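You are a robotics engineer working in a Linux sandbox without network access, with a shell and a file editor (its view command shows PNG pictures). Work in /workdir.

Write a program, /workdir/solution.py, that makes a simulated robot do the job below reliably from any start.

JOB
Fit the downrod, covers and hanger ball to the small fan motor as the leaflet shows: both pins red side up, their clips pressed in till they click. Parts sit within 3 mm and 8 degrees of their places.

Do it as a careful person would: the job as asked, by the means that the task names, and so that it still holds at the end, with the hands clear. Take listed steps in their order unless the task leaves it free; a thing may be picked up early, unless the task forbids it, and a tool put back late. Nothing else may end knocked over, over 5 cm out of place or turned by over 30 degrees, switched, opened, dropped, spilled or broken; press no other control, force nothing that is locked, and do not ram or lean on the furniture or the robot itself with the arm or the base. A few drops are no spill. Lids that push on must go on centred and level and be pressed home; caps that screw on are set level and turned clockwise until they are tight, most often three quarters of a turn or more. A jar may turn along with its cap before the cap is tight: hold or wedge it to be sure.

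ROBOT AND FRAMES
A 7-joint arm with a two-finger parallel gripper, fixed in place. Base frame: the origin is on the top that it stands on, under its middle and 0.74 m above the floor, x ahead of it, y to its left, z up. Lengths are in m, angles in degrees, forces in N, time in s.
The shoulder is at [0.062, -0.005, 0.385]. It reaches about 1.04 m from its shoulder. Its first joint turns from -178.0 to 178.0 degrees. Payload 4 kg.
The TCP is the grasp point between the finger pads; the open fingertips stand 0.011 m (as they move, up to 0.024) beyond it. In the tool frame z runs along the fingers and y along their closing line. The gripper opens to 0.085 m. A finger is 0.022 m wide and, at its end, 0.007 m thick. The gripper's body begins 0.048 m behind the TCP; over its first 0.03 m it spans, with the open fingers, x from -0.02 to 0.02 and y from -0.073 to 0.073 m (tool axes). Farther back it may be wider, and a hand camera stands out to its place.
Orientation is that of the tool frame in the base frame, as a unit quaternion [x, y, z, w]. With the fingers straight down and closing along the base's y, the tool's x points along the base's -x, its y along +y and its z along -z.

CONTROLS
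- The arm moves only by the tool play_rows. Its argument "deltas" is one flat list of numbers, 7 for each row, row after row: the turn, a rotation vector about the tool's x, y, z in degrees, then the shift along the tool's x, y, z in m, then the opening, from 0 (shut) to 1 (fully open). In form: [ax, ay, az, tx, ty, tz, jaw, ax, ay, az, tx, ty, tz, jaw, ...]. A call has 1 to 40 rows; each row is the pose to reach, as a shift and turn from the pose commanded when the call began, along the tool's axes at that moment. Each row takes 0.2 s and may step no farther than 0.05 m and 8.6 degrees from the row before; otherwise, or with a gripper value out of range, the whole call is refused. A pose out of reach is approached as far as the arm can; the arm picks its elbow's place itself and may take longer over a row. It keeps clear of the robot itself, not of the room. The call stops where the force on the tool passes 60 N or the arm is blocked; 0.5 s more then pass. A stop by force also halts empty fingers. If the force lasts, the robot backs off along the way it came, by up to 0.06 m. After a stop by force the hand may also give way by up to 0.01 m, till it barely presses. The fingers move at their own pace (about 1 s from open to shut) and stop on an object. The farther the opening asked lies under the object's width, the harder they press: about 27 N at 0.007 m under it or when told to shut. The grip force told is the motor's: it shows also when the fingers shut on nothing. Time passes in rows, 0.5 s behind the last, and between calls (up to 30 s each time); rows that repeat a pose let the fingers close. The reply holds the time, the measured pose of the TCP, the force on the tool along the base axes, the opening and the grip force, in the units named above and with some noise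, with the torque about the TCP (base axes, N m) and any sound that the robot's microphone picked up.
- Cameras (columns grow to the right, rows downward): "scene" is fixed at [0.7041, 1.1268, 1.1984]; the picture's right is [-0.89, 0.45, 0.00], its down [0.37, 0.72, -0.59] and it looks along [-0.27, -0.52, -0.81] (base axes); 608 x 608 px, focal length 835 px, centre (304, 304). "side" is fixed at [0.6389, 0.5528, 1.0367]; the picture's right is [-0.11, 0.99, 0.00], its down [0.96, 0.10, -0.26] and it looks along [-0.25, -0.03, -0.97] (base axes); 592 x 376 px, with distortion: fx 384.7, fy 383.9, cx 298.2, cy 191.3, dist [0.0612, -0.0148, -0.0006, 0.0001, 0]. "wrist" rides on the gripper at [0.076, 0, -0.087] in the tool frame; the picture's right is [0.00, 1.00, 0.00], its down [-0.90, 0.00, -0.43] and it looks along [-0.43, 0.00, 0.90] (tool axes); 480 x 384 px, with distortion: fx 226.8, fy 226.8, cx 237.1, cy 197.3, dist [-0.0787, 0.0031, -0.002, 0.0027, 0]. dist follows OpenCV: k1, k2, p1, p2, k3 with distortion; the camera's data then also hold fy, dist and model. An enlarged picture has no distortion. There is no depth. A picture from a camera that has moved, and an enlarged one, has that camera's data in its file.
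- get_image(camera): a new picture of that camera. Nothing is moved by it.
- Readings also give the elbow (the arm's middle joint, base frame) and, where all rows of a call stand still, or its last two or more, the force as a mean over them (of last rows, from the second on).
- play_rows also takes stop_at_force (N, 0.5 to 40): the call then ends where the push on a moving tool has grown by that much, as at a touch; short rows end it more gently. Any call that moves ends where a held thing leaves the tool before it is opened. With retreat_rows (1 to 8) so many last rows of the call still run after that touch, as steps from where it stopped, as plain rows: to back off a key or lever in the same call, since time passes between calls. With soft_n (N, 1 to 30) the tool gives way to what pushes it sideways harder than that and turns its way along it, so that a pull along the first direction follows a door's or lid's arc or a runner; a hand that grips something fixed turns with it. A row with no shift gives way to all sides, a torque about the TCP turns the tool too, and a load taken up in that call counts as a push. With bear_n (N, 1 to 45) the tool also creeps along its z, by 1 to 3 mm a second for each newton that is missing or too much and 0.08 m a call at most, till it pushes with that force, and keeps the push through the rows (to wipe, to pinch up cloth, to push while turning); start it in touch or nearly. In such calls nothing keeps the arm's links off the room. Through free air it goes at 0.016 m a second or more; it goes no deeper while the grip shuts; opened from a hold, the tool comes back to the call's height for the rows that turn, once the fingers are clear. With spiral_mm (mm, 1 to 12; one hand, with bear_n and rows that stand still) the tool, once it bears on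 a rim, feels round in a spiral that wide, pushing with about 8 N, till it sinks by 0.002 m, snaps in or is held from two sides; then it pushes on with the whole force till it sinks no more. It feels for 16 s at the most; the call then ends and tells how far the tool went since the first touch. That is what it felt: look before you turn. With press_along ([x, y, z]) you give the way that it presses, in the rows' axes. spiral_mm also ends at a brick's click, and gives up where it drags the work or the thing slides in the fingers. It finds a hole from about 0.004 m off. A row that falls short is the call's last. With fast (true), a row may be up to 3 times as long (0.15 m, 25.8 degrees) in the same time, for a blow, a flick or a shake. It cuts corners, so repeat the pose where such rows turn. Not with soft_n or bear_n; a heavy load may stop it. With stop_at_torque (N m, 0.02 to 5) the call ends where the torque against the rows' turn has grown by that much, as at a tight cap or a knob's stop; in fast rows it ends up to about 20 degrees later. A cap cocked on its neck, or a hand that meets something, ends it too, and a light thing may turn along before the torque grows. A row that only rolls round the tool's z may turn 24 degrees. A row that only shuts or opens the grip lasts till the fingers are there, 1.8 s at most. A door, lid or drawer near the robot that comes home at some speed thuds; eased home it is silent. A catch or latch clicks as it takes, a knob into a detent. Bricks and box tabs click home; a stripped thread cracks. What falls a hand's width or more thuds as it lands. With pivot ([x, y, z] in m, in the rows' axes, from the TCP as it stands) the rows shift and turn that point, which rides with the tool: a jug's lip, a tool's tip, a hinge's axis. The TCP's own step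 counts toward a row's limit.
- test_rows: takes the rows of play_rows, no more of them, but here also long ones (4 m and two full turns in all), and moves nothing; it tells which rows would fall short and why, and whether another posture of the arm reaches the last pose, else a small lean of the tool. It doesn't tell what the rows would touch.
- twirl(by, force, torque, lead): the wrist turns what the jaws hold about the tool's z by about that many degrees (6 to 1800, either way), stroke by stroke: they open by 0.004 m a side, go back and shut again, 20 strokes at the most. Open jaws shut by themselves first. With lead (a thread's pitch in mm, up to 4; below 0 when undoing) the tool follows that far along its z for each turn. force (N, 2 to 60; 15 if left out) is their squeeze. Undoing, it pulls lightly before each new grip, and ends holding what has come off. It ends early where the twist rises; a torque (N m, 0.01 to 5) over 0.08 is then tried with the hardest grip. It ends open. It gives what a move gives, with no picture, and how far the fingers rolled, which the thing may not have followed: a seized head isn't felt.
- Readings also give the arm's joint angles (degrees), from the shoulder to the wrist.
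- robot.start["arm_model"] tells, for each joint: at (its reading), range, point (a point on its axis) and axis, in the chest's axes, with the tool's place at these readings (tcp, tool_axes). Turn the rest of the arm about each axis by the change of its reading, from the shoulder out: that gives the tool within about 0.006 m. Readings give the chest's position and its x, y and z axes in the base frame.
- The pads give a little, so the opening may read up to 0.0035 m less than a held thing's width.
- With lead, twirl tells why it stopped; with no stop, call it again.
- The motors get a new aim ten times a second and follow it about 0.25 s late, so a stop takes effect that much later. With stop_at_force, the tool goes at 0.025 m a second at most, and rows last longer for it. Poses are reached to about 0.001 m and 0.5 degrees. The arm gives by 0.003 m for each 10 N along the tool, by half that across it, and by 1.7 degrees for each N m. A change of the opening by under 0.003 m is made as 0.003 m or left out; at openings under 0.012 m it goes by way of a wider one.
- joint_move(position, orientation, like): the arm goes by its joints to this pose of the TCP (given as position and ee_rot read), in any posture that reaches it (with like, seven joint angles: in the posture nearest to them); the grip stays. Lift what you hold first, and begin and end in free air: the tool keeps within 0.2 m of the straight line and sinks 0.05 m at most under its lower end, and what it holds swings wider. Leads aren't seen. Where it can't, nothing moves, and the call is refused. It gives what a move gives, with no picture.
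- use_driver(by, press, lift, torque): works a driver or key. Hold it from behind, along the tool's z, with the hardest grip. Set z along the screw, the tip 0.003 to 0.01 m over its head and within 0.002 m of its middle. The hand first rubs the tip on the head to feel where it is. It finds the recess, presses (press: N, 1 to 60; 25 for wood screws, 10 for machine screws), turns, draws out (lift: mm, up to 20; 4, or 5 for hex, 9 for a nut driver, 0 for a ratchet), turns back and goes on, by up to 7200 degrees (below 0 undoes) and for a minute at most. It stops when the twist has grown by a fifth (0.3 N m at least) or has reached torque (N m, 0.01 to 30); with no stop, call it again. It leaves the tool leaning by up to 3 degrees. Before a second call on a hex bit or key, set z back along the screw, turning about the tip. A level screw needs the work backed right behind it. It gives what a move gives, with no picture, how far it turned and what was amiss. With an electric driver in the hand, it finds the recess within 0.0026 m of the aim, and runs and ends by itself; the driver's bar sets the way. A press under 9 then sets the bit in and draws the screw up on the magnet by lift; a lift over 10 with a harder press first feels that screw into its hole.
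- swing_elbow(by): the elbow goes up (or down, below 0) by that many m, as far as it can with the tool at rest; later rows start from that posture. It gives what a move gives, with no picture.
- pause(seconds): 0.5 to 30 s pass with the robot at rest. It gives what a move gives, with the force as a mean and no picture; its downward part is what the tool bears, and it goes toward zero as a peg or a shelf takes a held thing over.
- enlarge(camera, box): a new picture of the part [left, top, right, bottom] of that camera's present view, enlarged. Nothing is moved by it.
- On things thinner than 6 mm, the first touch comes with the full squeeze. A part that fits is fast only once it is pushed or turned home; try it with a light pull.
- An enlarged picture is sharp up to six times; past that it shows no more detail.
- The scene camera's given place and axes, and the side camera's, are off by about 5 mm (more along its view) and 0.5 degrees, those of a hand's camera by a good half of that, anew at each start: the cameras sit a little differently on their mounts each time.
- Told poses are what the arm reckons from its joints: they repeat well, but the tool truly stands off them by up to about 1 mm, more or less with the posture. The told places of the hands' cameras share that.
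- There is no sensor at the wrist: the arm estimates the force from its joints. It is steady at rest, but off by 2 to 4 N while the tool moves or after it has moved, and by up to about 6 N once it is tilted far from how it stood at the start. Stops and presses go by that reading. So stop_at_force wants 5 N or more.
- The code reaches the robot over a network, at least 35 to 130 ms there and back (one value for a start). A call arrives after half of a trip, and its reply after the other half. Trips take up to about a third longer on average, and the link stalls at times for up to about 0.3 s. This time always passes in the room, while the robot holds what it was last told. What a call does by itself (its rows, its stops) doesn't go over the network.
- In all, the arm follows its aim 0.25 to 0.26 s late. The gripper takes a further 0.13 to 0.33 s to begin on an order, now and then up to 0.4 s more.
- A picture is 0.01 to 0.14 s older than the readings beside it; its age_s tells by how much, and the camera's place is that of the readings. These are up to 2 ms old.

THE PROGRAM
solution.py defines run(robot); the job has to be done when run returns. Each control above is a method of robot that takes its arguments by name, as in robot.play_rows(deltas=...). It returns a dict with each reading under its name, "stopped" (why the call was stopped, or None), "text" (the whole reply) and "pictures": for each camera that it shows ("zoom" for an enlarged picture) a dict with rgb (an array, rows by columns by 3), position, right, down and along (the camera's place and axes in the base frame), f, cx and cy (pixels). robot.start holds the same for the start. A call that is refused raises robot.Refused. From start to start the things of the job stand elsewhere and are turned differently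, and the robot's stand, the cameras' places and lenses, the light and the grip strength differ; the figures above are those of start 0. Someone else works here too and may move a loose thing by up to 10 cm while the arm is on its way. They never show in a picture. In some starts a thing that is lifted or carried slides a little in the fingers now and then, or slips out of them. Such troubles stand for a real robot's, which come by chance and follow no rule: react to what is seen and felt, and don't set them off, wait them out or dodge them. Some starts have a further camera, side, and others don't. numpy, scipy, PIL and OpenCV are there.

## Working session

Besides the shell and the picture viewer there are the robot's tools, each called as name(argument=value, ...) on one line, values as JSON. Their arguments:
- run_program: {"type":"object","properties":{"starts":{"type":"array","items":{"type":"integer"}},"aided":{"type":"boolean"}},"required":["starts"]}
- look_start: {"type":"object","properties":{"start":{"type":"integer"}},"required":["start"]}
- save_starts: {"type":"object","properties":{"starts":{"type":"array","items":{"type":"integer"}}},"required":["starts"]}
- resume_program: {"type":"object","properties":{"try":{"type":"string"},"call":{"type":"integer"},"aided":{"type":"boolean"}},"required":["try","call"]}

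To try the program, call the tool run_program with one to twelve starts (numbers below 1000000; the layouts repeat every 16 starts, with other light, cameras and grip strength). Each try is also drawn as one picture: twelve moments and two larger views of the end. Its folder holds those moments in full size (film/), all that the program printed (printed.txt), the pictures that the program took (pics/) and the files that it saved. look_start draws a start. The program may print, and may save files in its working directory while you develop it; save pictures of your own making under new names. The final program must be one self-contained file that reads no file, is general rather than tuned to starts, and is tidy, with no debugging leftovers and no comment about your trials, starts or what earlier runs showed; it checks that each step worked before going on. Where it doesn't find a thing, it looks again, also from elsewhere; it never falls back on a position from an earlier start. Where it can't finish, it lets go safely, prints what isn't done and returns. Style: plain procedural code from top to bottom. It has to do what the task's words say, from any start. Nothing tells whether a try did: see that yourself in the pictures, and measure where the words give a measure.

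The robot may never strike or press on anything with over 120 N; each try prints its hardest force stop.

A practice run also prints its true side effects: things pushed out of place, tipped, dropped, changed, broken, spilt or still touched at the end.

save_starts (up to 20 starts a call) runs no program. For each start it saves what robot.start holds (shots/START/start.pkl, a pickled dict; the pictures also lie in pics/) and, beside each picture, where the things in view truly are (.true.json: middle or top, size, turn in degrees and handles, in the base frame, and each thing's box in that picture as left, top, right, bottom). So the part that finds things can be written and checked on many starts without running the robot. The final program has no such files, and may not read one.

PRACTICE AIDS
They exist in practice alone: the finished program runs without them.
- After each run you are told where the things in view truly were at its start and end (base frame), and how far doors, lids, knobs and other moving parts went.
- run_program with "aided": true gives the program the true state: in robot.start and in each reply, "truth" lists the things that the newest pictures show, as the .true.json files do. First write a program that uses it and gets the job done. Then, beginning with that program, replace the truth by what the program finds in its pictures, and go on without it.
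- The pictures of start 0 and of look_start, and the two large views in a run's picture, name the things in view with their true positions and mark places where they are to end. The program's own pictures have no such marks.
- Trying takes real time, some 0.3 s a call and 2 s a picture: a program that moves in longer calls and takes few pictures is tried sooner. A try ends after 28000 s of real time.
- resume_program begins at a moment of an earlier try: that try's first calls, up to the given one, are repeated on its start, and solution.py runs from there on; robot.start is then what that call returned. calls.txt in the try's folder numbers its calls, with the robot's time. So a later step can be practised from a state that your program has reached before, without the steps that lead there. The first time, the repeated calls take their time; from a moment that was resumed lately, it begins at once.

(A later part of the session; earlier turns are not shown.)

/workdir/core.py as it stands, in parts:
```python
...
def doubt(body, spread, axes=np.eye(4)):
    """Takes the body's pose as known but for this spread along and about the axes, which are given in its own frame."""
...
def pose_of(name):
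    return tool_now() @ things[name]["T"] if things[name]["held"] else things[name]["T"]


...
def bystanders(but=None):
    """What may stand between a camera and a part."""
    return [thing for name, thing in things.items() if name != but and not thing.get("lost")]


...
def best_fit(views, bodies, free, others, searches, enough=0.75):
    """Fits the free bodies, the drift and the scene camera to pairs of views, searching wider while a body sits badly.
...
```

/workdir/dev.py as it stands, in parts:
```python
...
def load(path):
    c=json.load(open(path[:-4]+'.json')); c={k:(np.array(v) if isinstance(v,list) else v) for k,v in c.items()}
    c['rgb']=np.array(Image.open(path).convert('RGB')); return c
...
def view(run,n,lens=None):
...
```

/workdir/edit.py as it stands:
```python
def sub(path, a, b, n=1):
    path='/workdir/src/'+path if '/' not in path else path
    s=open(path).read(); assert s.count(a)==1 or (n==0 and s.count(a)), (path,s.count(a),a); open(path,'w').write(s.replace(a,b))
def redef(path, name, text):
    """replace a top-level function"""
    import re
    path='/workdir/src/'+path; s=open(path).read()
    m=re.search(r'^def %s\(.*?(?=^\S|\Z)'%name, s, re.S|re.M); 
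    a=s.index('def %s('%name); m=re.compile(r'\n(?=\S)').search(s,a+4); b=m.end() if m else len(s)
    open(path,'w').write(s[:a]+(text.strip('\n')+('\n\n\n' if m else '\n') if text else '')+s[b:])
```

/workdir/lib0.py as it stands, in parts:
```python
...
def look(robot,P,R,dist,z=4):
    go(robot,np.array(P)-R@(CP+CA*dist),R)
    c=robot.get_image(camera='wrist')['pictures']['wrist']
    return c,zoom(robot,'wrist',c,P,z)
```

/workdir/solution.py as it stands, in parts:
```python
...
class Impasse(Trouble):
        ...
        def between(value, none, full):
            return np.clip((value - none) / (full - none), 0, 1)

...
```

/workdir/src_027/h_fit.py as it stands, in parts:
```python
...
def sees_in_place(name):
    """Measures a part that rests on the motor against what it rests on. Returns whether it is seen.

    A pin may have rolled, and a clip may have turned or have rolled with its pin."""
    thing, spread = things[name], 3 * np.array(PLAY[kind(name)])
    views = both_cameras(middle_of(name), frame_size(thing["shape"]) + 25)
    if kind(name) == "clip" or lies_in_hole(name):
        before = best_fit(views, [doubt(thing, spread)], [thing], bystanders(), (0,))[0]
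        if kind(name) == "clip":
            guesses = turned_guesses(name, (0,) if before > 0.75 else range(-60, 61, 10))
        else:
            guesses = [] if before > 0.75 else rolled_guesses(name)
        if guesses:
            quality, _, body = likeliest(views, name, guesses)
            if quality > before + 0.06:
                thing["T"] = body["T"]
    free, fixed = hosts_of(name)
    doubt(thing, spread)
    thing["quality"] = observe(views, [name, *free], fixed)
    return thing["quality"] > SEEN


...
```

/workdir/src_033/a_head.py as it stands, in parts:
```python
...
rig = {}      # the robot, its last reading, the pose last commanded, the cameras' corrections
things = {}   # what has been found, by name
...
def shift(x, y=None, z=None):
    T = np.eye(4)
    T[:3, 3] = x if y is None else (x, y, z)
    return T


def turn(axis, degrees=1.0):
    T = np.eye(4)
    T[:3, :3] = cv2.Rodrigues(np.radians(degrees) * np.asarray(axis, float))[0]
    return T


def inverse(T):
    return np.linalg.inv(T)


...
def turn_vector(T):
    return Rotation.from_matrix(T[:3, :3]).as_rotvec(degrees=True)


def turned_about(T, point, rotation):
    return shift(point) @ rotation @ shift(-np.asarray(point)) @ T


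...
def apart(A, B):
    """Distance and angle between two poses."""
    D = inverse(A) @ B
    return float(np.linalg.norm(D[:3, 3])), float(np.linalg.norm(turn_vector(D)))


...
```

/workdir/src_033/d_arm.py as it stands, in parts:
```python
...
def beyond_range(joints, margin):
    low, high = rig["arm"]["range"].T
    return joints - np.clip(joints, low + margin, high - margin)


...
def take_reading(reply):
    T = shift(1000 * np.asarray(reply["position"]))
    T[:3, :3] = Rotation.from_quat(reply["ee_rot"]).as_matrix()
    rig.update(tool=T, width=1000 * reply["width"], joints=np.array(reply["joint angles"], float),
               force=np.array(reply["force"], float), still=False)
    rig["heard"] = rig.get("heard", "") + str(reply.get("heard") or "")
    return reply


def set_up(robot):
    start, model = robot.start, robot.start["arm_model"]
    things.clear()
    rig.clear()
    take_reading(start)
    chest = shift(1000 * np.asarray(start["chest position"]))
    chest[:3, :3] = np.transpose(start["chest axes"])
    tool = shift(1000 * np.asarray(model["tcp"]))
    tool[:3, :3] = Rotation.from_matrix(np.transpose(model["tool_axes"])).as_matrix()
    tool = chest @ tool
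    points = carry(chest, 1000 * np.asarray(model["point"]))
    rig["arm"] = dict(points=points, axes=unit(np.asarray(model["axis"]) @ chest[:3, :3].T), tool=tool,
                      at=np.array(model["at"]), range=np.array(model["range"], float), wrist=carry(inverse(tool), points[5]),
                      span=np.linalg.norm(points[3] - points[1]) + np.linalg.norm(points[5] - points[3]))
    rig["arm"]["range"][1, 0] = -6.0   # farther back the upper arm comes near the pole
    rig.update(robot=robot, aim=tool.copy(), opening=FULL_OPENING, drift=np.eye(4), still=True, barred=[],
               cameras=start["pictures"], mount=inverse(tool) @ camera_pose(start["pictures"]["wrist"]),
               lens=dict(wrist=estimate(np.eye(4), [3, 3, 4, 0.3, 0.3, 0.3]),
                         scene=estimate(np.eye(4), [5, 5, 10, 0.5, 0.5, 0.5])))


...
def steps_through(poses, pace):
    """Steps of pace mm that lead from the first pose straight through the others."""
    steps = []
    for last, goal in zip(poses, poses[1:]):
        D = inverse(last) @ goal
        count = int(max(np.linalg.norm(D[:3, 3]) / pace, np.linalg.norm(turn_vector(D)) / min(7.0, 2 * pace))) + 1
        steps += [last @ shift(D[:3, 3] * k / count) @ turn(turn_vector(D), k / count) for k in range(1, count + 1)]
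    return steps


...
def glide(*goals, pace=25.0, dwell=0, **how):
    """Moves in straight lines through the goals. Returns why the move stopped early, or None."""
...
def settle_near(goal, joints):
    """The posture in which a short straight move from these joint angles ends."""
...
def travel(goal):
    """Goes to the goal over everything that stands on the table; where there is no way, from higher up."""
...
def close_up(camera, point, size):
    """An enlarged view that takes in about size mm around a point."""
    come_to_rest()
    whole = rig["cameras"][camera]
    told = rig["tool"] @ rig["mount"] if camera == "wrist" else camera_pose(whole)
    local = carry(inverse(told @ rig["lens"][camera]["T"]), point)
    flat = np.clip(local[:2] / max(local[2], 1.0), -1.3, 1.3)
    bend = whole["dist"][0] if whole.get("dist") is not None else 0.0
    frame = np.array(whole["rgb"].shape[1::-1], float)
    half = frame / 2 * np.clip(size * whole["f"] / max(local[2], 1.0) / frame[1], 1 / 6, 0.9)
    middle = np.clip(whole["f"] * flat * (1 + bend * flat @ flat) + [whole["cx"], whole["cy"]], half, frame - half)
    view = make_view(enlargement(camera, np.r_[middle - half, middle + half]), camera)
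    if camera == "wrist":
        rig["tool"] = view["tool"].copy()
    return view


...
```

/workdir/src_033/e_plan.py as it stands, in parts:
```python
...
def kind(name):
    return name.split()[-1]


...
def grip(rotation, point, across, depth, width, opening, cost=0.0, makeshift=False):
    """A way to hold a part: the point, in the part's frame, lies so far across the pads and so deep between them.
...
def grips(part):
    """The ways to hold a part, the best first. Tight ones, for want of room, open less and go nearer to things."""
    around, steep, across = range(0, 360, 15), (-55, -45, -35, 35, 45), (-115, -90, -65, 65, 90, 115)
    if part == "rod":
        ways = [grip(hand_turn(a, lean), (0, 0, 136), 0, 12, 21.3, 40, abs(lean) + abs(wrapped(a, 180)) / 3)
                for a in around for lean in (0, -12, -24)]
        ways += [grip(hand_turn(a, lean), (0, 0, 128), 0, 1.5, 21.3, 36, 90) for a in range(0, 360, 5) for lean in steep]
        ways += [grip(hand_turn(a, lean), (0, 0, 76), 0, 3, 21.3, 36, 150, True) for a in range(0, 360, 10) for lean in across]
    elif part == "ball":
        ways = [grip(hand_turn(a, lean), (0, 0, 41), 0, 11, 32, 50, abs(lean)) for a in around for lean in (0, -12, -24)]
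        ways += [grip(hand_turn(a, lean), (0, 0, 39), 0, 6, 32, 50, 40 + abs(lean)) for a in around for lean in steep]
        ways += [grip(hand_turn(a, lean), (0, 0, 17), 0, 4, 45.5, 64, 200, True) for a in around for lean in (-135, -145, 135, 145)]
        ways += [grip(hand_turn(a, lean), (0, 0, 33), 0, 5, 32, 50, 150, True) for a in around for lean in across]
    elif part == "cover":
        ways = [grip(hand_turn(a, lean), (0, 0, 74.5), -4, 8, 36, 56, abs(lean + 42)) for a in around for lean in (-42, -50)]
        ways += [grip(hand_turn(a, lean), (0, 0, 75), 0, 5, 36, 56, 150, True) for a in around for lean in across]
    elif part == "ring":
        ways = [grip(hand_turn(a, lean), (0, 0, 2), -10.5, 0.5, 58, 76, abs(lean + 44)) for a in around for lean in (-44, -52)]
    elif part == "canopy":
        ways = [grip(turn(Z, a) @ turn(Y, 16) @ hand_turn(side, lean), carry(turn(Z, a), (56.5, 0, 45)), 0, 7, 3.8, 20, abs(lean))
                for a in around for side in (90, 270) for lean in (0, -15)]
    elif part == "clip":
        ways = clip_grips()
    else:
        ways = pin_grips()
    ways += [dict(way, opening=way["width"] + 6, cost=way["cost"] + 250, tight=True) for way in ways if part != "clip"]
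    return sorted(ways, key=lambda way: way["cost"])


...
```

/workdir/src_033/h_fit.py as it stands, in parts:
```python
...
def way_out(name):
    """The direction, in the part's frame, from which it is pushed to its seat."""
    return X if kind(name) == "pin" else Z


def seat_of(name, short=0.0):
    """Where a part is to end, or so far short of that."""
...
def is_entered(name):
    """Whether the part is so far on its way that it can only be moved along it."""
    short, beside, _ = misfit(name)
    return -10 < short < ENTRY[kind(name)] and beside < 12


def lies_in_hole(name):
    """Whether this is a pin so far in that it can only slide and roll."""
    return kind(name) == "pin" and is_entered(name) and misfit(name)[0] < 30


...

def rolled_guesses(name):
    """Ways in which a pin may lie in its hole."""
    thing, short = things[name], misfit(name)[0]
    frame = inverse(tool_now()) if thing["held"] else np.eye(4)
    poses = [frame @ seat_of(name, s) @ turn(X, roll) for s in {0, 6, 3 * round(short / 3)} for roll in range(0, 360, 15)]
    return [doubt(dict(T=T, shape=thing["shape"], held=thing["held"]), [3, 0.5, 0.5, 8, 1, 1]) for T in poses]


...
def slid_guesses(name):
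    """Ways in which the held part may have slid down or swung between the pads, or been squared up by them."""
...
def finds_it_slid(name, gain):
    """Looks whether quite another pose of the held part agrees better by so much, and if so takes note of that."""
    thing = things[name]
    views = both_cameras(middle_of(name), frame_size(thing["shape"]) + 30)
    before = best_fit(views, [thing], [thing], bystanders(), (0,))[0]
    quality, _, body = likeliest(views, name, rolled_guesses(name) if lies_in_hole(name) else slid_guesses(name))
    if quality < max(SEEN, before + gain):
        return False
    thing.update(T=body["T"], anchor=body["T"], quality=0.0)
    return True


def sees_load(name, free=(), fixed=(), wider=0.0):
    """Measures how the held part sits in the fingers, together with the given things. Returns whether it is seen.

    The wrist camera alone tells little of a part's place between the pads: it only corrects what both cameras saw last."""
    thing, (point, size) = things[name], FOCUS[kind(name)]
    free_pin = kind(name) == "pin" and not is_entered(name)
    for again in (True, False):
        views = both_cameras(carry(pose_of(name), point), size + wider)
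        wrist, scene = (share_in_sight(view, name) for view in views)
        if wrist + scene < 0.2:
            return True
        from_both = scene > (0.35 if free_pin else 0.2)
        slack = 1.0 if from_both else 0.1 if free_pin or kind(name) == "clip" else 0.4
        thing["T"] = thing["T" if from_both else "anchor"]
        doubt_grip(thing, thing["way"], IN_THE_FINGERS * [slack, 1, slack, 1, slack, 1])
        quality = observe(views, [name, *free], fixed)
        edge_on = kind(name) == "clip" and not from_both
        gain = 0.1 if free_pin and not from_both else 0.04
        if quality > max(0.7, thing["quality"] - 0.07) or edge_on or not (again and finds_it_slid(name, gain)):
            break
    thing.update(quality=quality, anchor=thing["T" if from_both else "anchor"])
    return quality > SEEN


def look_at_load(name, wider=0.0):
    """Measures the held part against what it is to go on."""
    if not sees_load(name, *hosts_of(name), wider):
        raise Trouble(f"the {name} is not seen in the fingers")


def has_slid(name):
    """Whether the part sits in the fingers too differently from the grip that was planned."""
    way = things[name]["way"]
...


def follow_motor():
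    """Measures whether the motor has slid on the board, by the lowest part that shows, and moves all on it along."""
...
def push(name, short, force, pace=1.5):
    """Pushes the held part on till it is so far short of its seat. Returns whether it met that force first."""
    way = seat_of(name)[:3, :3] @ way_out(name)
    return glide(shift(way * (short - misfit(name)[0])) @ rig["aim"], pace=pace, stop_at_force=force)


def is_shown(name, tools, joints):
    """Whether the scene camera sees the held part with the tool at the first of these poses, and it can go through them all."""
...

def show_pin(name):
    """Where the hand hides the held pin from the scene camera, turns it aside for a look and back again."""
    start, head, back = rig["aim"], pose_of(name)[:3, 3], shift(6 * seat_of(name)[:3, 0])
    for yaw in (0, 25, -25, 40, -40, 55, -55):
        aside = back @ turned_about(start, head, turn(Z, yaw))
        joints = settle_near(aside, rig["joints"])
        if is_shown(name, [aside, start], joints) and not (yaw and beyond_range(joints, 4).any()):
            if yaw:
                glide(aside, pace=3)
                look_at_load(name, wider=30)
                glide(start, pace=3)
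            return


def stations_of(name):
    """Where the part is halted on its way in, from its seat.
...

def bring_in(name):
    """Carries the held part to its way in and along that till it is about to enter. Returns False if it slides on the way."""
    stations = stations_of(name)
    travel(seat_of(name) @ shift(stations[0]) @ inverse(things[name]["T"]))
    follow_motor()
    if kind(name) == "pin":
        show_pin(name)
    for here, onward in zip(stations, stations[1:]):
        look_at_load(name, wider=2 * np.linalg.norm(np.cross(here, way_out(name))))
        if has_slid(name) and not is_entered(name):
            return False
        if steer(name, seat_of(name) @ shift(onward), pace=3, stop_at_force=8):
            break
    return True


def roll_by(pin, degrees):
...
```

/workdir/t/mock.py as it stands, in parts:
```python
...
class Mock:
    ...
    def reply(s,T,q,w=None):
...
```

```bash
cd /workdir; cat > t/dbg.py <<'EOF'
from dev import *
out=pickle.load(open('runs/034_start0/out.pkl','rb'))
last=None;line=''
for tag,aim,tool,q,F in out[:90]:
    r=tool[:3,3]-aim[:3,3]
    if tag!=last: line+='\n%-6s'%tag
    line+=' (%4.1f %4.1f %4.1f)'%tuple(r); last=tag
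print(line)
for tag,aim,tool,q,F in out[:12]: print(tag,q,F)
EOF
python3 -m t.dbg
```

```text
start  ( 0.0 -0.3 -0.1)
fwd    (-0.2 -0.4 -0.1) ( 0.0 -0.2  0.4) (-0.2 -0.7 -0.3) (-0.1  0.1 -0.6) ( 0.5  0.3 -0.2)
same   ( 0.5  0.2 -0.1) ( 0.5  0.2 -0.1)
side+  ( 0.5 -0.1 -0.1) ( 0.5 -0.4 -0.1) (-0.4 -0.5 -0.2) ( 0.0  0.5  0.0) ( 0.0  0.0 -0.2)
side-  ( 0.0  0.3 -0.1) ( 0.0  0.6 -0.1) (-0.5  0.0 -0.1) ( 0.4 -0.1  0.1) ( 0.5  0.2  0.0) ( 0.0 -0.5 -0.2) ( 0.0 -0.1 -0.1)
up     ( 0.0 -0.1 -0.4) (-0.1 -0.3  0.2) ( 0.0 -0.3 -0.1) ( 0.0 -0.3 -0.4) (-0.1  0.0  0.2)
down   (-0.1 -0.1 -0.4) (-0.2 -0.1 -0.1) (-0.2 -0.1  0.2) (-0.2 -0.1  0.5) (-0.1 -0.2 -0.4)
back   (-0.1  0.3  0.1) ( 0.0  0.2 -0.2) (-0.4  0.0  0.0)
fwd    ( 0.1  0.2  0.0) ( 0.1  0.2 -0.2) (-0.1  0.0 -0.5) ( 0.2 -0.1  0.0) (-0.2 -0.2  0.2) ( 0.2  0.3  0.3) (-0.1 -0.0 -0.2) (-0.2 -0.4  0.3) ( 0.0  0.5 -0.2) ( 0.1 -0.1  0.0) ( 0.4  0.2  0.0) ( 0.5  0.0 -0.2) ( 0.3  0.2  0.8)
same   ( 0.3 -0.0  0.7) ( 0.3 -0.0  0.7)
side+  ( 0.6 -0.0  0.7) ( 0.9 -0.0  0.7) ( 0.1  0.7  0.6) ( 0.3  0.2  0.2) ( 0.6  0.4  0.2)
side-  ( 0.3  0.4  0.2) (-0.0  0.4  0.2) (-0.3  0.4  0.2) ( 0.5 -0.3  0.2) ( 0.1 -0.2  0.0) (-0.2 -0.2  0.1) (-0.5 -0.2  0.1)
up     (-0.5 -0.2 -0.2) (-0.5 -0.2 -0.5) (-0.6 -0.1  0.3) (-0.7 -0.1 -0.1) (-0.7 -0.1 -0.4)
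down   (-0.7 -0.1 -0.1) (-0.7 -0.1  0.2) (-0.7 -0.1  0.5) (-0.6 -0.3 -0.4) (-0.6 -0.3 -0.1)
back   ( 0.2  0.3  0.0) ( 0.4  0.2 -0.4) ( 0.0 -0.3  0.3)
fwd    (-0.1  0.2  0.0) (-0.2  0.2  0.1) (-0.1 -0.1  0.1) (-0.4  0.3  0.0) (-0.4  0.3  0.3) ( 0.1 -0.4  0.1) (-0.1 -0.0  0.0) ( 0.2 -0.7  0.2)
sink   (-0.5  0.1  0.1) (-0.1  0.2  0.2) ( 0.5 -0.1  0.0) (-0.4  0.1  0.0) (-0.1  0.3  0.2) ( 0.2  0.2 -0.2) (-0.2  0.3 -0.3) (-0.2 -0.1 -0.3)
start  ( 0.1 -0.1 -0.3)
start [-12.4  25.7   0.   87.6   0.   66.8  12.3] [ 2.1  0.4 -0.4]
fwd [-12.2  26.7   0.1  85.9   0.   67.5  12.2] [ 0.7 -0.8  0. ]
fwd [-12.   27.7   0.1  84.3   0.   68.2  12. ] [ 0.3  0.  -0.5]
fwd [-11.8  28.8   0.1  82.6   0.   68.8  11.8] [ 1.1 -0.3 -0.8]
fwd [-11.6  29.8   0.1  80.9   0.   69.5  11.6] [ 0.9 -1.   0. ]
fwd [-11.3  30.8   0.1  79.1  -0.1  70.3  11.4] [ 0.3 -0.1 -0.2]
same [-11.3  30.8   0.1  79.1  -0.1  70.3  11.4] [ 0.2  0.  -0.2]
same [-11.3  30.8   0.1  79.1  -0.1  70.3  11.4] [ 0.2 -0.1 -0.2]
side+ [-11.3  30.8   0.1  79.1  -0.1  70.3  11.4] [ 0.2 -0.1 -0.1]
side+ [-11.3  30.8   0.1  79.1  -0.1  70.3  11.4] [ 0.2 -0.1 -0.1]
side+ [-11.3  30.7   0.1  79.3  -0.1  70.1  11.4] [-0.2 -0.1  0.1]
side+ [-11.2  30.7   0.1  79.3   0.   70.2  11.3] [-0.1 -1.  -0.3]
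```

```bash
cd /workdir; python3 -m t.entry lower_pin 033 026 030 | sed 's/| yaw[^[]*//'
```

```text
033 236 z 0.4* 0.4* 0.4* | y 0.2 0.1 0.2 [39, 30, 23, 14, 7] 6
033 237 z 1.3* 0.2* 0.1* 0.0* | y -0.7 0.1 0.4 0.2 [39, 31, 24, 17, 9] 6
033 238 z 0.5* 0.4* 0.3* | y 0.4 0.5 0.6 [37, 30, 21, 13, 6] 6
033 239 z -0.4* -0.5* -0.4* -0.7* | y -0.2 0.2 0.0 0.3 [37, 28, 20, 13, 5] 6
033 240 z 0.6* 0.3 0.4 0.2 | y -0.9 -0.0 -0.2 -0.1 [39, 31, 23, 14] 4
033 241 z -0.5* -0.4* -0.5* | y -0.1 -0.1 -0.1 [38, 30, 23, 15, 6] 6
033 242 z -0.2* -0.1* -0.1* | y 0.4 0.1 0.1 [38, 30, 22, 14, 6] 6
033 243 z 0.5* 0.5* 0.5* | y 0.4 0.2 0.0 [38, 30, 22, 14, 6] 6
033 244 z 0.1* -0.1* -0.2* -0.3* | y -0.2 -0.1 0.3 0.3 [38, 28, 21, 14, 4] 6
033 245 z 0.2* 0.1 -0.1 -0.3 | y -0.5 -0.6 -0.1 -0.2 [38, 29, 21, 13, 5] 6
033 246 z 0.5* 0.2* 0.1* -0.0* | y -0.5 -0.0 -0.3 -0.2 [38, 30, 21, 14, 5] 6
033 247 z -0.0* -0.1 -0.1 -0.3 | y -0.2 -0.2 -0.3 0.1 [39, 31, 22, 14, 6] 6
026 188 z 0.1* 0.3* 0.3* | y 0.2 0.0 0.2 [38, 30, 22, 14, 6] 6
026 189 z 0.4 0.4 0.6 | y -0.8 -0.4 -0.4 [38, 30, 24, 17, 8] 6
026 190 z -0.4* -0.0* -0.3* | y 0.4 0.2 0.2 [38, 30, 22, 14, 6] 6
026 191 z 0.0 0.5 0.5 | y 0.1 0.2 0.3 [37, 29, 22, 13, 4] 6
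026 192 z 0.0* 0.0* 0.1* | y -0.3 -0.1 -0.2 [38, 30, 22, 14] 4
026 193 z -0.0* -0.0* -0.0* | y -0.2 -0.3 -0.1 [38, 30, 22, 14, 6] 6
026 194 z -0.2* 0.0* -0.1* | y 0.2 0.1 0.1 [38, 29, 21, 13, 5] 7
026 195 z -0.4* -0.3* -0.4* | y -0.3 -0.3 -0.3 [38, 30, 22, 16, 12] 7
026 196 z 0.1 -0.3 0.0 | y 0.3 0.1 0.0 [38, 30, 22, 15, 6] 6
026 197 z -0.6* -0.4* -0.3* | y -0.4 -0.4 -0.3 [38, 30, 23, 14, 6] 6
026 198 z -0.1 0.2 0.3 | y -0.3 -0.5 -0.6 [38, 30, 22, 15, 6] 6
026 199 z -0.4 0.2 0.0 | y -1.0 -0.7 -0.6 [38, 30, 23, 14, 6] 6
030 175 z 0.0* 0.2* 0.2* | y -0.2 -0.4 -0.3 [38, 28, 20, 12, 4] 6
030 191 z -0.6 -0.3 -0.1 | y 0.1 0.2 0.1 [38, 29, 21, 13, 5] 6
030 199 z 0.5 0.2 0.4 | y -0.1 -0.2 0.0 [38, 30, 22, 14, 5] 6
030 212 z -0.1 0.1 -0.0 | y -0.1 0.1 -0.0 [38, 30, 23, 14, 6] 6
030 215 z -0.4* -0.2* -0.1* | y 0.1 0.0 -0.1 [38, 29, 20, 12, 7] 7
030 218 z 2.0 0.9 0.7 | y -0.4 -0.4 -0.3 [38, 30, 22, 14] 4
030 220 z -0.4* -0.2* -0.1* | y -0.2 -0.5 -0.4 [38, 30, 22, 14, 6] 6
030 222 z -0.4* -0.4* -0.3* | y 0.3 0.1 0.2 [38, 31, 22, 14, 6] 6
030 224 z -0.1* 0.1* -0.3* | y -0.4 -0.5 -0.1 [38, 30, 22, 14] 4
030 225 z -0.5* -0.3* -0.6* | y -0.3 -0.3 -0.3 [38, 30, 22, 13, 5] 6
030 226 z -0.8* -0.3* -0.4* | y -0.0 -0.2 -0.1 [38, 30, 20, 12, 5] 6
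030 227 z 0.3* 0.4* 0.4* | y 0.7 0.5 0.6 [38, 30, 22, 14, 6] 6
```

```bash
cd /workdir; cat src/a_head.py; python3 -m t.slide 033_start237 upper_pin | cut -c1-200 | head -24
```

```text
"""Fits the downrod, pins, clips, covers and hanger ball to the fan motor.

Lengths are in mm, angles in degrees, poses are 4 x 4 matrices in the base frame.
The kit frame has its origin on the table under the motor's axis, x along the
coupling's cross hole towards the downrod's holder and y towards the leaflet.
Parts are measured by fitting their outlines to the edges in enlarged pictures.
"""
from contextlib import suppress
from functools import cache
from itertools import islice, product

import cv2
import numpy as np
from scipy.linalg import block_diag
from scipy.spatial.transform import Rotation

X, Y, Z = np.eye(3)
FULL_OPENING = 85.0
BOARD_TOP = 9.0
TABLE_EDGE = -222.0
ROD_HOLDER = (175, 65)
CLIP_BLOCKS = ((-145, -112), (-205, -112))
ROD_LENGTH = 152.0
LOWER_HOLE = 107.0     # height of the coupling's cross hole
BALL_HOLE = 32.0       # height of the ball's cross hole over its foot
SLEEVE = 16.0          # outer radius of the coupling and of the ball's neck
PIN_LENGTH = 43.2      # from the head to the tip
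PIN_HOLE = 36.55       # from the head to the hole for the clip
WIRE = 1.4
CLIP_PIVOT = np.array([0, 0, 9.8])     # the point of a clip's straight leg that ends on the pin's axis
CLIP_TOP = np.array([0, 3.6, 41.2])    # the top of its loop
CLIP_FOOT = np.array([0, 3.2, 0])      # the middle between its legs' ends
OVER_LOOSE_PARTS = 105.0

rig = {}      # the robot, its last reading, the pose last commanded, the cameras' corrections
things = {}   # what has been found, by name


class Trouble(Exception):
    """A step did not work."""


class Impasse(Trouble):
    """Trying the step again would not help."""


# ---------------------------------------------------------------- poses

def unit(v):
    return v / np.maximum(np.linalg.norm(v, axis=-1, keepdims=True), 1e-9)


def shift(x, y=None, z=None):
    T = np.eye(4)
    T[:3, 3] = x if y is None else (x, y, z)
    return T


def turn(axis, degrees=1.0):
    T = np.eye(4)
    T[:3, :3] = cv2.Rodrigues(np.radians(degrees) * np.asarray(axis, float))[0]
    return T


def inverse(T):
    return np.linalg.inv(T)


def carry(T, points):
    return np.asarray(points, float) @ T[:3, :3].T + T[:3, 3]


def turn_vector(T):
    return Rotation.from_matrix(T[:3, :3]).as_rotvec(degrees=True)


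def turned_about(T, point, rotation):
    return shift(point) @ rotation @ shift(-np.asarray(point)) @ T


def angle_between(a, b):
    return float(np.degrees(np.arccos(np.clip(unit(a) @ unit(b), -1, 1))))


def aligning(a, b):
    """The least turn that brings direction a onto b."""
    return turn(unit(np.cross(a, b)), angle_between(a, b))


def heading(v):
    return float(np.degrees(np.arctan2(v[1], v[0])))


def wrapped(degrees, period=360.0):
    return (degrees + period / 2) % period - period / 2


def apart(A, B):
    """Distance and angle between two poses."""
    D = inverse(A) @ B
    return float(np.linalg.norm(D[:3, 3])), float(np.linalg.norm(turn_vector(D)))


def hand_turn(azimuth, lean=0.0):
    """Fingers down with the camera towards the azimuth; the hand leans that way too, or away if lean < 0."""
    return turn(Z, azimuth) @ turn(Y, lean) @ turn(X, 180)


 | pin [65.3 1.6 227.5] [1.0 0.0] s50.4 Tb[0.4 -0.2 219.7] Tp[49.2 0.6 226.7]
#532 p[76.4 2.6 246.8] a[1.7 10.2] F[0.4 0.1 -1.7] 
#533 p[68.1 1.8 246.4] a[1.7 10.2] F[1.5 -0.1 0.1]  | pin [52.4 1.0 226.2] [1.7 -0.3] s37.2 Tb[-0.3 0.5 219.7] Tp[36.5 0.6 225.7]
#539 p[61.2 2.0 247.1] a[1.8 10.1] F[0.8 -0.6 3.7]  | pin [45.2 0.9 226.5] [1.8 -0.8] s36.8 Tb[-5.2 -0.2 219.7] Tp[29.4 0.6 226.7]
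#545 p[64.8 2.0 246.6] a[1.7 10.1] F[-2.1 0.1 1.3] 
#546 p[65.0 2.1 246.7] a[1.7 10.0] F[-2.1 0.2 0.8] 
#547 p[59.8 2.5 247.9] a[1.8 9.3] F[4.5 -0.1 0.6]  | pin [43.3 1.4 226.7] [1.8 -0.9] s36.1 Tb[-5.9 0.5 219.7] Tp[28.0 2.0 227.7]
#553 p[61.3 2.0 246.8] a[1.6 10.1] F[-1.8 0.1 2.5] 
#554 p[61.5 2.2 246.7] a[1.7 10.1] F[-2.5 -0.1 4.1] 
#555 p[59.8 2.5 247.6] a[1.8 9.5] F[5.3 0.5 4.4]  | pin [43.1 1.6 226.6] [1.7 -0.9] s36.2 Tb[-6.6 1.2 219.7] Tp[28.0 2.0 226.7]
#561 p[60.8 2.5 246.9] a[1.7 10.0] F[-0.2 0.6 2.9] 
#562 p[60.7 2.5 246.9] a[1.7 10.0] F[-0.0 0.7 2.9] 
#563 p[59.0 3.3 247.8] a[1.9 9.3] F[5.9 -1.3 2.3]  | pin [42.3 2.3 226.7] [1.8 -0.7] s35.9 Tb[-6.6 1.2 219.7] Tp[27.3 2.7 227.7]
#569 p[60.2 2.7 246.9] a[1.7 9.9] F[0.9 0.1 2.9] 
#570 p[60.5 2.3 246.8] a[1.7 10.0] F[0.5 0.1 3.3] 
#571 p[60.0 2.3 247.3] a[1.8 9.4] F[2.7 0.3 2.2] STOP | pin [43.7 1.2 226.5] [1.8 -0.9] s36.8 Tb[-6.6 -0.2 219.7] Tp[28.7 1.3 226.7]
#577 p[61.7 1.6 246.5] a[1.8 10.4] F[-2.3 -1.3 4.0] 
#578 p[62.0 1.7 246.6] a[1.8 10.3] F[-2.4 -1.4 2.9] 
#579 p[59.4 1.8 247.4] a[1.8 9.5] F[6.2 -1.4 2.4]  | pin [42.5 1.3 226.7] [1.9 -1.0] s36.5 Tb[-7.4 -0.9 219.7] Tp[27.3 1.3 226.7]
#585 p[60.1 1.0 246.8] a[1.8 10.2] F[0.2 -0.8 3.8] 
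#586 p[60.4 0.8 246.5] a[1.7 10.3] F[-0.1 -0.7 6.2] 
#587 p[58.6 1.9 246.6] a[1.9 9.4] F[8.3 1.1 4.0]  | pin [42.1 0.9 226.0] [1.8 0.2] s36.2 Tb[-8.1 -0.2 219.7] Tp[26.6 0.6 226.7]
#593 p[59.8 1.1 245.8] a[1.8 10.3] F[1.3 0.7 5.0] 
#594 p[59.8 1.5 245.8] a[1.8 10.2] F[1.2 0.1 4.0] 
```

```bash
cd /workdir; cat t/spin.py; python3 -m t.spin rod 033 026 2>&1 | cut -c1-150; python3 -m t.spin ball 033 | cut -c1-150
```

```text
# grip azimuth against width and true end yaw: t.spin WORD BATCH...
import sys,glob,re,pickle,numpy as np
from dev import *
word=sys.argv[1]
def nums(s): return [float(x) for x in re.findall(r'-?\d+\.?\d*',s)]
out=[]
for b in sys.argv[2:]:
    for d in sorted(glob.glob(f'runs/{b}_start*')):
        try: L=open(d+'/log.txt').read().split('\n')
        except: continue
        I=[k for k,l in enumerate(L) if l.startswith('DONE '+word)]
        if not I: continue
        j=I[0]; i=max(k for k in range(j) if L[k].startswith('>> pick '+word)); p=max(k for k in range(i) if L[k].startswith('PLAN '+word))
        ang=nums(re.findall(r'\[([^\]]*)\]',L[p])[1]); W=[float(m.group(1)) for l in L[i:j] if (m:=re.search(r' w ([\d.]+)',l))]
        w=[x for x in W if x<(33 if word=='ball' else 22.5)]
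        v=[int(m.group(1)) for l in L[i:j] if (m:=re.search(r'view (\d+) wrist',l))][-1]
        q=[l for l in L[i:j] if l.startswith('OBSERVE')][-1]; q=re.search(r'\] ([\d.]+) \[\[',q).group(1)
        try:
            dd=pickle.load(open(f'{d}/view{v:03d}.pkl','rb')); K=dd['things']['board'][0]
            y=[round((t['yaw']-heading(K[:3,0])+90)%180-90) for t in dd['truth'] or [] if word in t['name'] and np.linalg.norm(carry(inverse(K),1000*np.array(t['centre']))[:2])<20]
        except Exception as e: y='?'
        out.append((round(ang[0])%30,d[5:].replace('_start',' '),ang,w[0],w[-1],y,round(nums(re.findall(r'\[([^\]]*)\]',L[j])[2])[0]),q))
for o in sorted(out): print(*o)
0 026 188 [180.0, 0.0, 180.0] 20.8 20.8 [-1] -1 0.94
0 026 189 [0.0, 0.0, 180.0] 20.8 20.8 [1] 0 0.87
0 026 190 [0.0, 0.0, 180.0] 20.8 20.4 [0] 0 0.93
0 026 191 [0.0, 0.0, 180.0] 20.4 20.4 [0] 0 0.94
0 026 192 [0.0, 0.0, 180.0] 20.3 20.3 [0] 0 0.91
0 026 193 [0.0, 0.0, 180.0] 20.7 20.7 [0] 0 0.85
0 026 194 [180.0, 0.0, 180.0] 20.3 20.3 [1] 0 0.96
0 026 195 [0.0, 0.0, 180.0] 20.4 20.4 [1] 0 0.95
0 026 196 [0.0, 0.0, 180.0] 20.5 20.5 [0] 0 0.91
0 026 197 [0.0, 0.0, 180.0] 20.5 20.5 [0] 0 0.88
0 026 198 [0.0, 0.0, 180.0] 20.9 20.9 [1] 0 0.95
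0 026 199 [0.0, 0.0, 180.0] 20.8 20.8 [0] 0 0.96
0 033 236 [180.0, 0.0, 180.0] 20.4 20.4 [-1] 0 0.93
0 033 237 [0.0, 0.0, 180.0] 20.5 20.5 [0] 0 0.94
0 033 238 [0.0, 0.0, 180.0] 20.4 20.4 [0] 0 0.95
0 033 239 [0.0, 0.0, 180.0] 20.8 20.8 [1] 1 0.95
0 033 240 [0.0, 0.0, 180.0] 20.5 20.5 [1] 0 0.93
0 033 241 [0.0, 0.0, 180.0] 20.3 20.3 [0] 0 0.91
0 033 242 [180.0, 0.0, 180.0] 20.4 20.4 [0] 0 0.95
0 033 243 [0.0, 0.0, 180.0] 20.4 20.4 [0] 0 0.94
0 033 244 [0.0, 0.0, 180.0] 20.5 20.5 [0] 0 0.92
0 033 245 [0.0, 0.0, 180.0] 20.8 20.4 [0] 0 0.95
0 033 246 [0.0, 0.0, 180.0] 20.8 20.8 [1] 0 0.95
0 033 247 [0.0, 0.0, 180.0] 20.5 20.5 [1] 0 0.95
0 033 236 [90.0, 0.0, 180.0] 32.1 32.1 [-1] -1 0.89
0 033 239 [0.0, -12.0, 180.0] 30.8 30.8 [1] 1 0.96
0 033 242 [0.0, 0.0, 180.0] 30.8 30.8 [-1] -1 0.95
0 033 245 [0.0, 0.0, 180.0] 30.8 30.8 [1] 2 0.96
0 033 246 [180.0, 0.0, 180.0] 30.7 30.7 [2] 2 0.96
15 033 237 [-15.0, -12.0, 180.0] 32.0 32.0 [1] 1 0.93
15 033 240 [15.0, -12.0, 180.0] 32.1 32.1 [1] 1 0.94
15 033 241 [-15.0, 0.0, 180.0] 32.0 32.0 [-1] -1 0.94
15 033 243 [165.0, 0.0, 180.0] 32.0 32.0 [-2] -2 0.93
15 033 244 [-15.0, -12.0, 180.0] 32.0 32.0 [1] 1 0.94
15 033 247 [165.0, -12.0, 180.0] 31.9 31.2 [-14] 1 0.76
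```

```bash
cd /workdir
cat > /tmp/ed.py <<'EOF'
import sys; sys.path.insert(0,'/workdir')
from edit import *
sub('d_arm.py','''    T = shift(1000 * np.asarray(reply["position"]))
    T[:3, :3] = Rotation.from_quat''','''    T = shift(1000 * np.asarray(reply["position"]) + rig["offset"])
    T[:3, :3] = Rotation.from_quat''')
sub('d_arm.py','''    rig.clear()
    take_reading(start)''','''    rig.clear()
    rig["offset"] = np.zeros(3)   # from the arm's readings to where the wrist camera's data put the tool
    take_reading(start)''')
sub('d_arm.py','''    if camera == "wrist":
        rig["tool"] = view["tool"].copy()''','''    if camera == "wrist":
        rig.update(offset=rig["offset"] + (view["tool"] - rig["tool"])[:3, 3], tool=view["tool"].copy())''')
sub('a_head.py','''def hand_turn(''','''def between(A, B, share):
    """The pose this share of the way from one to the other."""
    D = inverse(A) @ B
    return A @ shift(D[:3, 3] * share) @ turn(turn_vector(D), share)


def hand_turn(''')
sub('d_arm.py','''        D = inverse(last) @ goal
        count = int(max(np.linalg.norm(D[:3, 3]) / pace, np.linalg.norm(turn_vector(D)) / min(7.0, 2 * pace))) + 1
        steps += [last @ shift(D[:3, 3] * k / count) @ turn(turn_vector(D), k / count) for k in range(1, count + 1)]
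''','''        distance, angle = apart(last, goal)
        count = int(max(distance / pace, angle / min(7.0, 2 * pace))) + 1
        steps += [between(last, goal, k / count) for k in range(1, count + 1)]
''')
EOF
python3 /tmp/ed.py; grep -n "between" src/*.py | grep -v '"""' | head -20; grep -n 'rig\["tool"\]' src/*.py
```

```text
src/a_head.py:32:CLIP_FOOT = np.array([0, 3.2, 0])      # the middle between its legs' ends
src/a_head.py:81:def angle_between(a, b):
src/a_head.py:87:    return turn(unit(np.cross(a, b)), angle_between(a, b))
src/a_head.py:104:def between(A, B, share):
src/c_vision.py:190:        def between(value, none, full):
src/c_vision.py:193:        grey = between(g / b, 1.48, 1.34) * between(r / g, 0.8, 0.9) * between(r / g, 1.25, 1.15)
src/c_vision.py:194:        black = between(g, 150, 105) * between(g - r, 12, 6) * between(r - b, 40, 25)
src/c_vision.py:195:        view["colours"] = dict(grey=grey, other=1 - grey, white=grey * between(g, 60, 110), black=black,
src/c_vision.py:196:                               red=between(r / g, 1.25, 1.7) * between((g - b) / np.maximum(r - b, 1), 0.46, 0.34),
src/c_vision.py:197:                               brass=between(g / b, 1.6, 2.1) * between(r / g, 0.95, 1.05))
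src/d_arm.py:155:        steps += [between(last, goal, k / count) for k in range(1, count + 1)]
src/d_arm.py:320:    for height, between in product((0, 25, 50), ([], [turned_first], [turned_last])):
src/d_arm.py:321:        poses = [*(raised(T, height) for T in (start, *between, goal)), goal]
src/h_fit.py:48:    angle = angle_between(D[:3, 2], Z) if things[name]["shape"].get("plain") else apart(D, np.eye(4))[1]
src/h_fit.py:91:    return thing.get("upset") or angle_between(off_seat(name)[:3, 0], X) > 5.5 + thing.get("squared", 0)
src/h_fit.py:147:        starts = [squared, thing["T"]] if angle_between(face, Y) > 4 else [squared]
src/c_vision.py:45:                tool=told @ inverse(rig["mount"]) if camera == "wrist" else rig["tool"].copy(), width=rig["width"])
src/d_arm.py:145:        things[name].update(T=rig["tool"] @ things[name]["T"], held=False, lost=True)
src/d_arm.py:170:        distance, angle = apart(rig["tool"], poses[-1])
src/d_arm.py:172:        rig["aim"] = (rig["tool"] if stopped or "bear_n" in how else poses[-1]).copy()
src/d_arm.py:285:        rig["aim"] = T.copy() if apart(rig["tool"], T)[0] < 5 else rig["tool"].copy()
src/d_arm.py:337:                if apart(goal, rig["tool"])[0] < 6:
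src/d_arm.py:370:    told = rig["tool"] @ rig["mount"] if camera == "wrist" else camera_pose(whole)
src/d_arm.py:379:        rig.update(offset=rig["offset"] + (view["tool"] - rig["tool"])[:3, 3], tool=view["tool"].copy())
src/f_kit.py:77:        view = close_up("wrist", carry(rig["tool"], [6, 0, 0]), max(45, opening + 25))
src/g_find.py:7:    return rig["tool"] @ rig["drift"]
src/h_fit.py:726:    glide(shift(-12 * down) @ rig["tool"], pace=3)
```

```bash
cd /workdir; cat > /tmp/ed.py <<'EOF'
import sys; sys.path.insert(0,'/workdir')
from edit import *
sub('a_head.py','def between(A, B, share):','def part_way(A, B, share):')
sub('d_arm.py','[between(last, goal, k / count)','[part_way(last, goal, k / count)')
sub('d_arm.py','''    T = shift(1000 * np.asarray(reply["position"]) + rig["offset"])''','''    """Notes a reply. The readings differ a little from the wrist camera's data, by which the tool's pose is counted."""
    T = shift(1000 * np.asarray(reply["position"]))''')
sub('d_arm.py','''    rig.update(tool=T, width=1000 * reply["width"], joints=np.array(reply["joint angles"], float),
               force=np.array(reply["force"], float), still=False)''','''    rig.update(reading=T, tool=shift(rig.get("offset", 0 * Z)) @ T, width=1000 * reply["width"],
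               joints=np.array(reply["joint angles"], float), force=np.array(reply["force"], float), still=False)''')
sub('d_arm.py','''    rig["offset"] = np.zeros(3)   # from the arm's readings to where the wrist camera's data put the tool
''','')
sub('d_arm.py','''rig.update(offset=rig["offset"] + (view["tool"] - rig["tool"])[:3, 3], tool=view["tool"].copy())''','''rig.update(tool=view["tool"].copy(), offset=(view["tool"] - rig["reading"])[:3, 3])''')
sub('d_arm.py','apart(rig["tool"], poses[-1])','apart(rig["reading"], poses[-1])')
sub('d_arm.py','''rig["aim"] = (rig["tool"] if stopped or "bear_n" in how else poses[-1]).copy()''','''rig["aim"] = (rig["reading"] if stopped else poses[-1]).copy()''')
sub('d_arm.py','''rig["aim"] = T.copy() if apart(rig["tool"], T)[0] < 5 else rig["tool"].copy()''','''rig["aim"] = (T if apart(rig["reading"], T)[0] < 5 else rig["reading"]).copy()''')
sub('d_arm.py','apart(goal, rig["tool"])[0] < 6','apart(goal, rig["reading"])[0] < 6')
sub('h_fit.py','glide(shift(-12 * down) @ rig["tool"], pace=3)','glide(shift(-12 * down) @ rig["reading"], pace=3)')

# averaged lining up
sub('h_fit.py','''    thing.update(quality=quality, anchor=thing["T" if from_both else "anchor"])''','''    thing.update(quality=quality, from_both=from_both, anchor=thing["T" if from_both else "anchor"])''')
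redef('h_fit.py','show_pin','''
def amended_aim(name, station, aim):
    """The aim that brings the held part to this station by the last look, merged with that by the looks before.

    The arm stops a little off each time, and the wrist camera alone misjudges a pin's height."""
    seen = seat_of(name) @ shift(station) @ inverse(pose_of(name)) @ rig["aim"]
    if aim is None:
        return seen
    unsure = kind(name) == "pin" and not things[name].get("from_both")
    return part_way(aim, seen, 0.25 if unsure else 0.5 if apart(aim, seen)[0] < 1.5 else 1.0)


def show_pin(name, station):
    """Where the hand hides the held pin from the scene camera, turns it aside for a look. Returns the aim that this gives."""
    start, head, back, aim = rig["aim"], pose_of(name)[:3, 3], shift(6 * seat_of(name)[:3, 0]), None
    for yaw in (0, 25, -25, 40, -40, 55, -55):
        aside = back @ turned_about(start, head, turn(Z, yaw))
        joints = settle_near(aside, rig["joints"])
        if is_shown(name, [aside, start], joints) and not (yaw and beyond_range(joints, 4).any()):
            if yaw:
                glide(aside, pace=3)
                look_at_load(name, wider=30)
                aim = amended_aim(name, station, None)
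                glide(start, pace=3)
            break
    return aim
''')
redef('h_fit.py','bring_in','''
def bring_in(name):
    """Carries the held part to its way in and along that till it is about to enter. Returns False if it slides on the way."""
    stations = stations_of(name)
    travel(seat_of(name) @ shift(stations[0]) @ inverse(things[name]["T"]))
    follow_motor()
    aim = show_pin(name, stations[-1]) if kind(name) == "pin" else None
    for here, onward in zip(stations, stations[1:]):
        look_at_load(name, wider=2 * np.linalg.norm(np.cross(here, way_out(name))))
        if has_slid(name) and not is_entered(name):
            return False
        aim = amended_aim(name, stations[-1], aim)
        if glide(shift(seat_of(name)[:3, :3] @ (onward - stations[-1])) @ aim, pace=3, stop_at_force=8):
            break
    return True
''')
sub('h_fit.py','''    way = seat_of(name)[:3, :3] @ way_out(name)
    return glide(''','''    way = things["motor"]["T"][:3, :3] @ way_out(name)
    return glide(''')

# spun ball
sub('e_plan.py','''ways = [grip(hand_turn(a, lean), (0, 0, 41), 0, 11, 32, 50, abs(lean)) for a in around for lean in (0, -12, -24)]
        ways += [grip(hand_turn(a, lean), (0, 0, 39), 0, 6, 32, 50, 40 + abs(lean)) for a in around for lean in steep]''',
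'''# its neck has flats, and is apt to spin in a grip on their corners
        ways = [grip(hand_turn(a, lean), (0, 0, 41), 0, 11, 32, 50, abs(lean) + 3 * (a % 30))
                for a in around for lean in (0, -12, -24)]
        ways += [grip(hand_turn(a, lean), (0, 0, 39), 0, 6, 32, 50, 40 + abs(lean) + 3 * (a % 30))
                 for a in around for lean in steep]''')
sub('h_fit.py','''def rolled_guesses(name):''','''def spun_guesses(name):
    """Ways in which the rod or the ball may have turned about its axis."""
    thing = things[name]
    spins = range(-40, 41, 8) if name in ("rod", "ball") else ()
    return [doubt(dict(thing, T=thing["T"] @ turn(Z, spin)), [1, 1, 1, 1, 1, 4]) for spin in spins]


def rolled_guesses(name):''')
sub('h_fit.py','''rolled_guesses(name) if lies_in_hole(name) else slid_guesses(name))
    if quality < max''','''guesses)
    if quality < max''')
sub('h_fit.py','''    before = best_fit(views, [thing], [thing], bystanders(), (0,))[0]
    quality''','''    before = best_fit(views, [thing], [thing], bystanders(), (0,))[0]
    guesses = rolled_guesses(name) if lies_in_hole(name) else slid_guesses(name) + spun_guesses(name)
    quality''')
EOF
python3 /tmp/ed.py; grep -n "bear_n" src/*.py; ./sl.sh 033_start247 "bring_in ball" 40 | cut -c1-200 | grep -v "^ #"; grep -n "view .* wrist" runs/033_start247/log.txt | awk -F: -v a=$(grep -n "DONE ball" runs/033_start247/log.txt | cut -d: -f1) '$1<a' | tail -3; ./sl.sh 033_start247 "lift ball" 14 | cut -c1-200
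```

```text
>> bring_in ball
 v201 ok ['rod'] [] 0.95 [[0.96, 0.91], [0.94, 0.59]]  v203 ok ['ball', 'rod'] [] 0.76 [[0.78, 1.0], [0.74, 1.0]]  ball  [-44.9 9.8 266.2] [3 -1.3 -0.1] 
 v205LIKELIEST ball of 36 q 0.75 colour 0.70 [-0 0 -0.3] [0.3 -0.1 -0.1] cpu 4
SLID? ball False
 v207 ok ['ball', 'rod'] [] 0.71 [[0.71, 1.0], [0.71, 1.0]]  ball  [0.3 -1.2 265.9] [1.4 0 -0.4] misfit [71.2 1 0.6]
 v209 ok ['ball', 'rod'] [] 0.70 [[0.69, 1.0], [0.71, 1.0]]  ball  [1.3 -0.5 254.5] [0.9 -0.2 0] misfit [59.8 0.3 0.2]
 v211LIKELIEST ball of 36 q 0.72 colour 0.70 [-0 -0 0.3] [0 0.2 -0] cpu 4
SLID? ball False
 v213 ok ['ball', 'rod'] [] 0.71 [[0.69, 1.0], [0.73, 1.0]]  ball  [1.6 -0.6 250.1] [0.9 -0.1 0] misfit [55.5 0.8 0.2]
>> slide_home ball
 v215 ok ['ball', 'rod'] [] 0.70 [[0.68, 1.0], [0.71, 1.0]]  ball  [-0.2 0 194.4] [0.6 0.5 0.2] misfit [-0.2 2.1 0.7]
 v217LIKELIEST ball of 36 q 0.73 colour 0.70 [-0.1 0.1 0.2] [0.4 0.2 0.1] cpu 4
SLID? ball False
>> let_go ball
 v219
1056:   view 215 wrist
1063:   view 217 wrist
1073:   view 219 wrist
>> lift ball
 #470  {20} t 750.8 [274.2 56.7 77.5] [-44.8 -11.9 180] F [0.7 0.1 -2.4] w 31.9 
 #471  t 752.7 [274.7 57.3 108.5] [-44.8 -11.9 180] F [1.5 -1.1 -0.6] w 31.9 
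 v199 ok ['ball'] [] 0.86 [[0.9, 1.0], [0.82, 0.45]]  ball  [275.2 56 54.3] [-29.8 0.3 0.2] 
>> bring_in ball
 #475  t 758.8 [274.3 56.7 339.2] [-44.7 -11.8 179.9] F [0.9 0.1 -0.7] w 31.7 
 #476 joint t 763.5 [-45.1 10.6 340.4] [-14.1 -12 -179.8] F [1.7 -0.8 -1.1] w 31.2 [56 15 -4 103 -3 50 18]
 #477  t 764.5 [-45 10.6 319.6] [-14.1 -11.9 -179.8] F [1.1 -1.2 0.8] w 31.2 
 v201 ok ['rod'] [] 0.95 [[0.96, 0.91], [0.94, 0.59]]  v203 ok ['ball', 'rod'] [] 0.76 [[0.78, 1.0], [0.74, 1.0]] 
```

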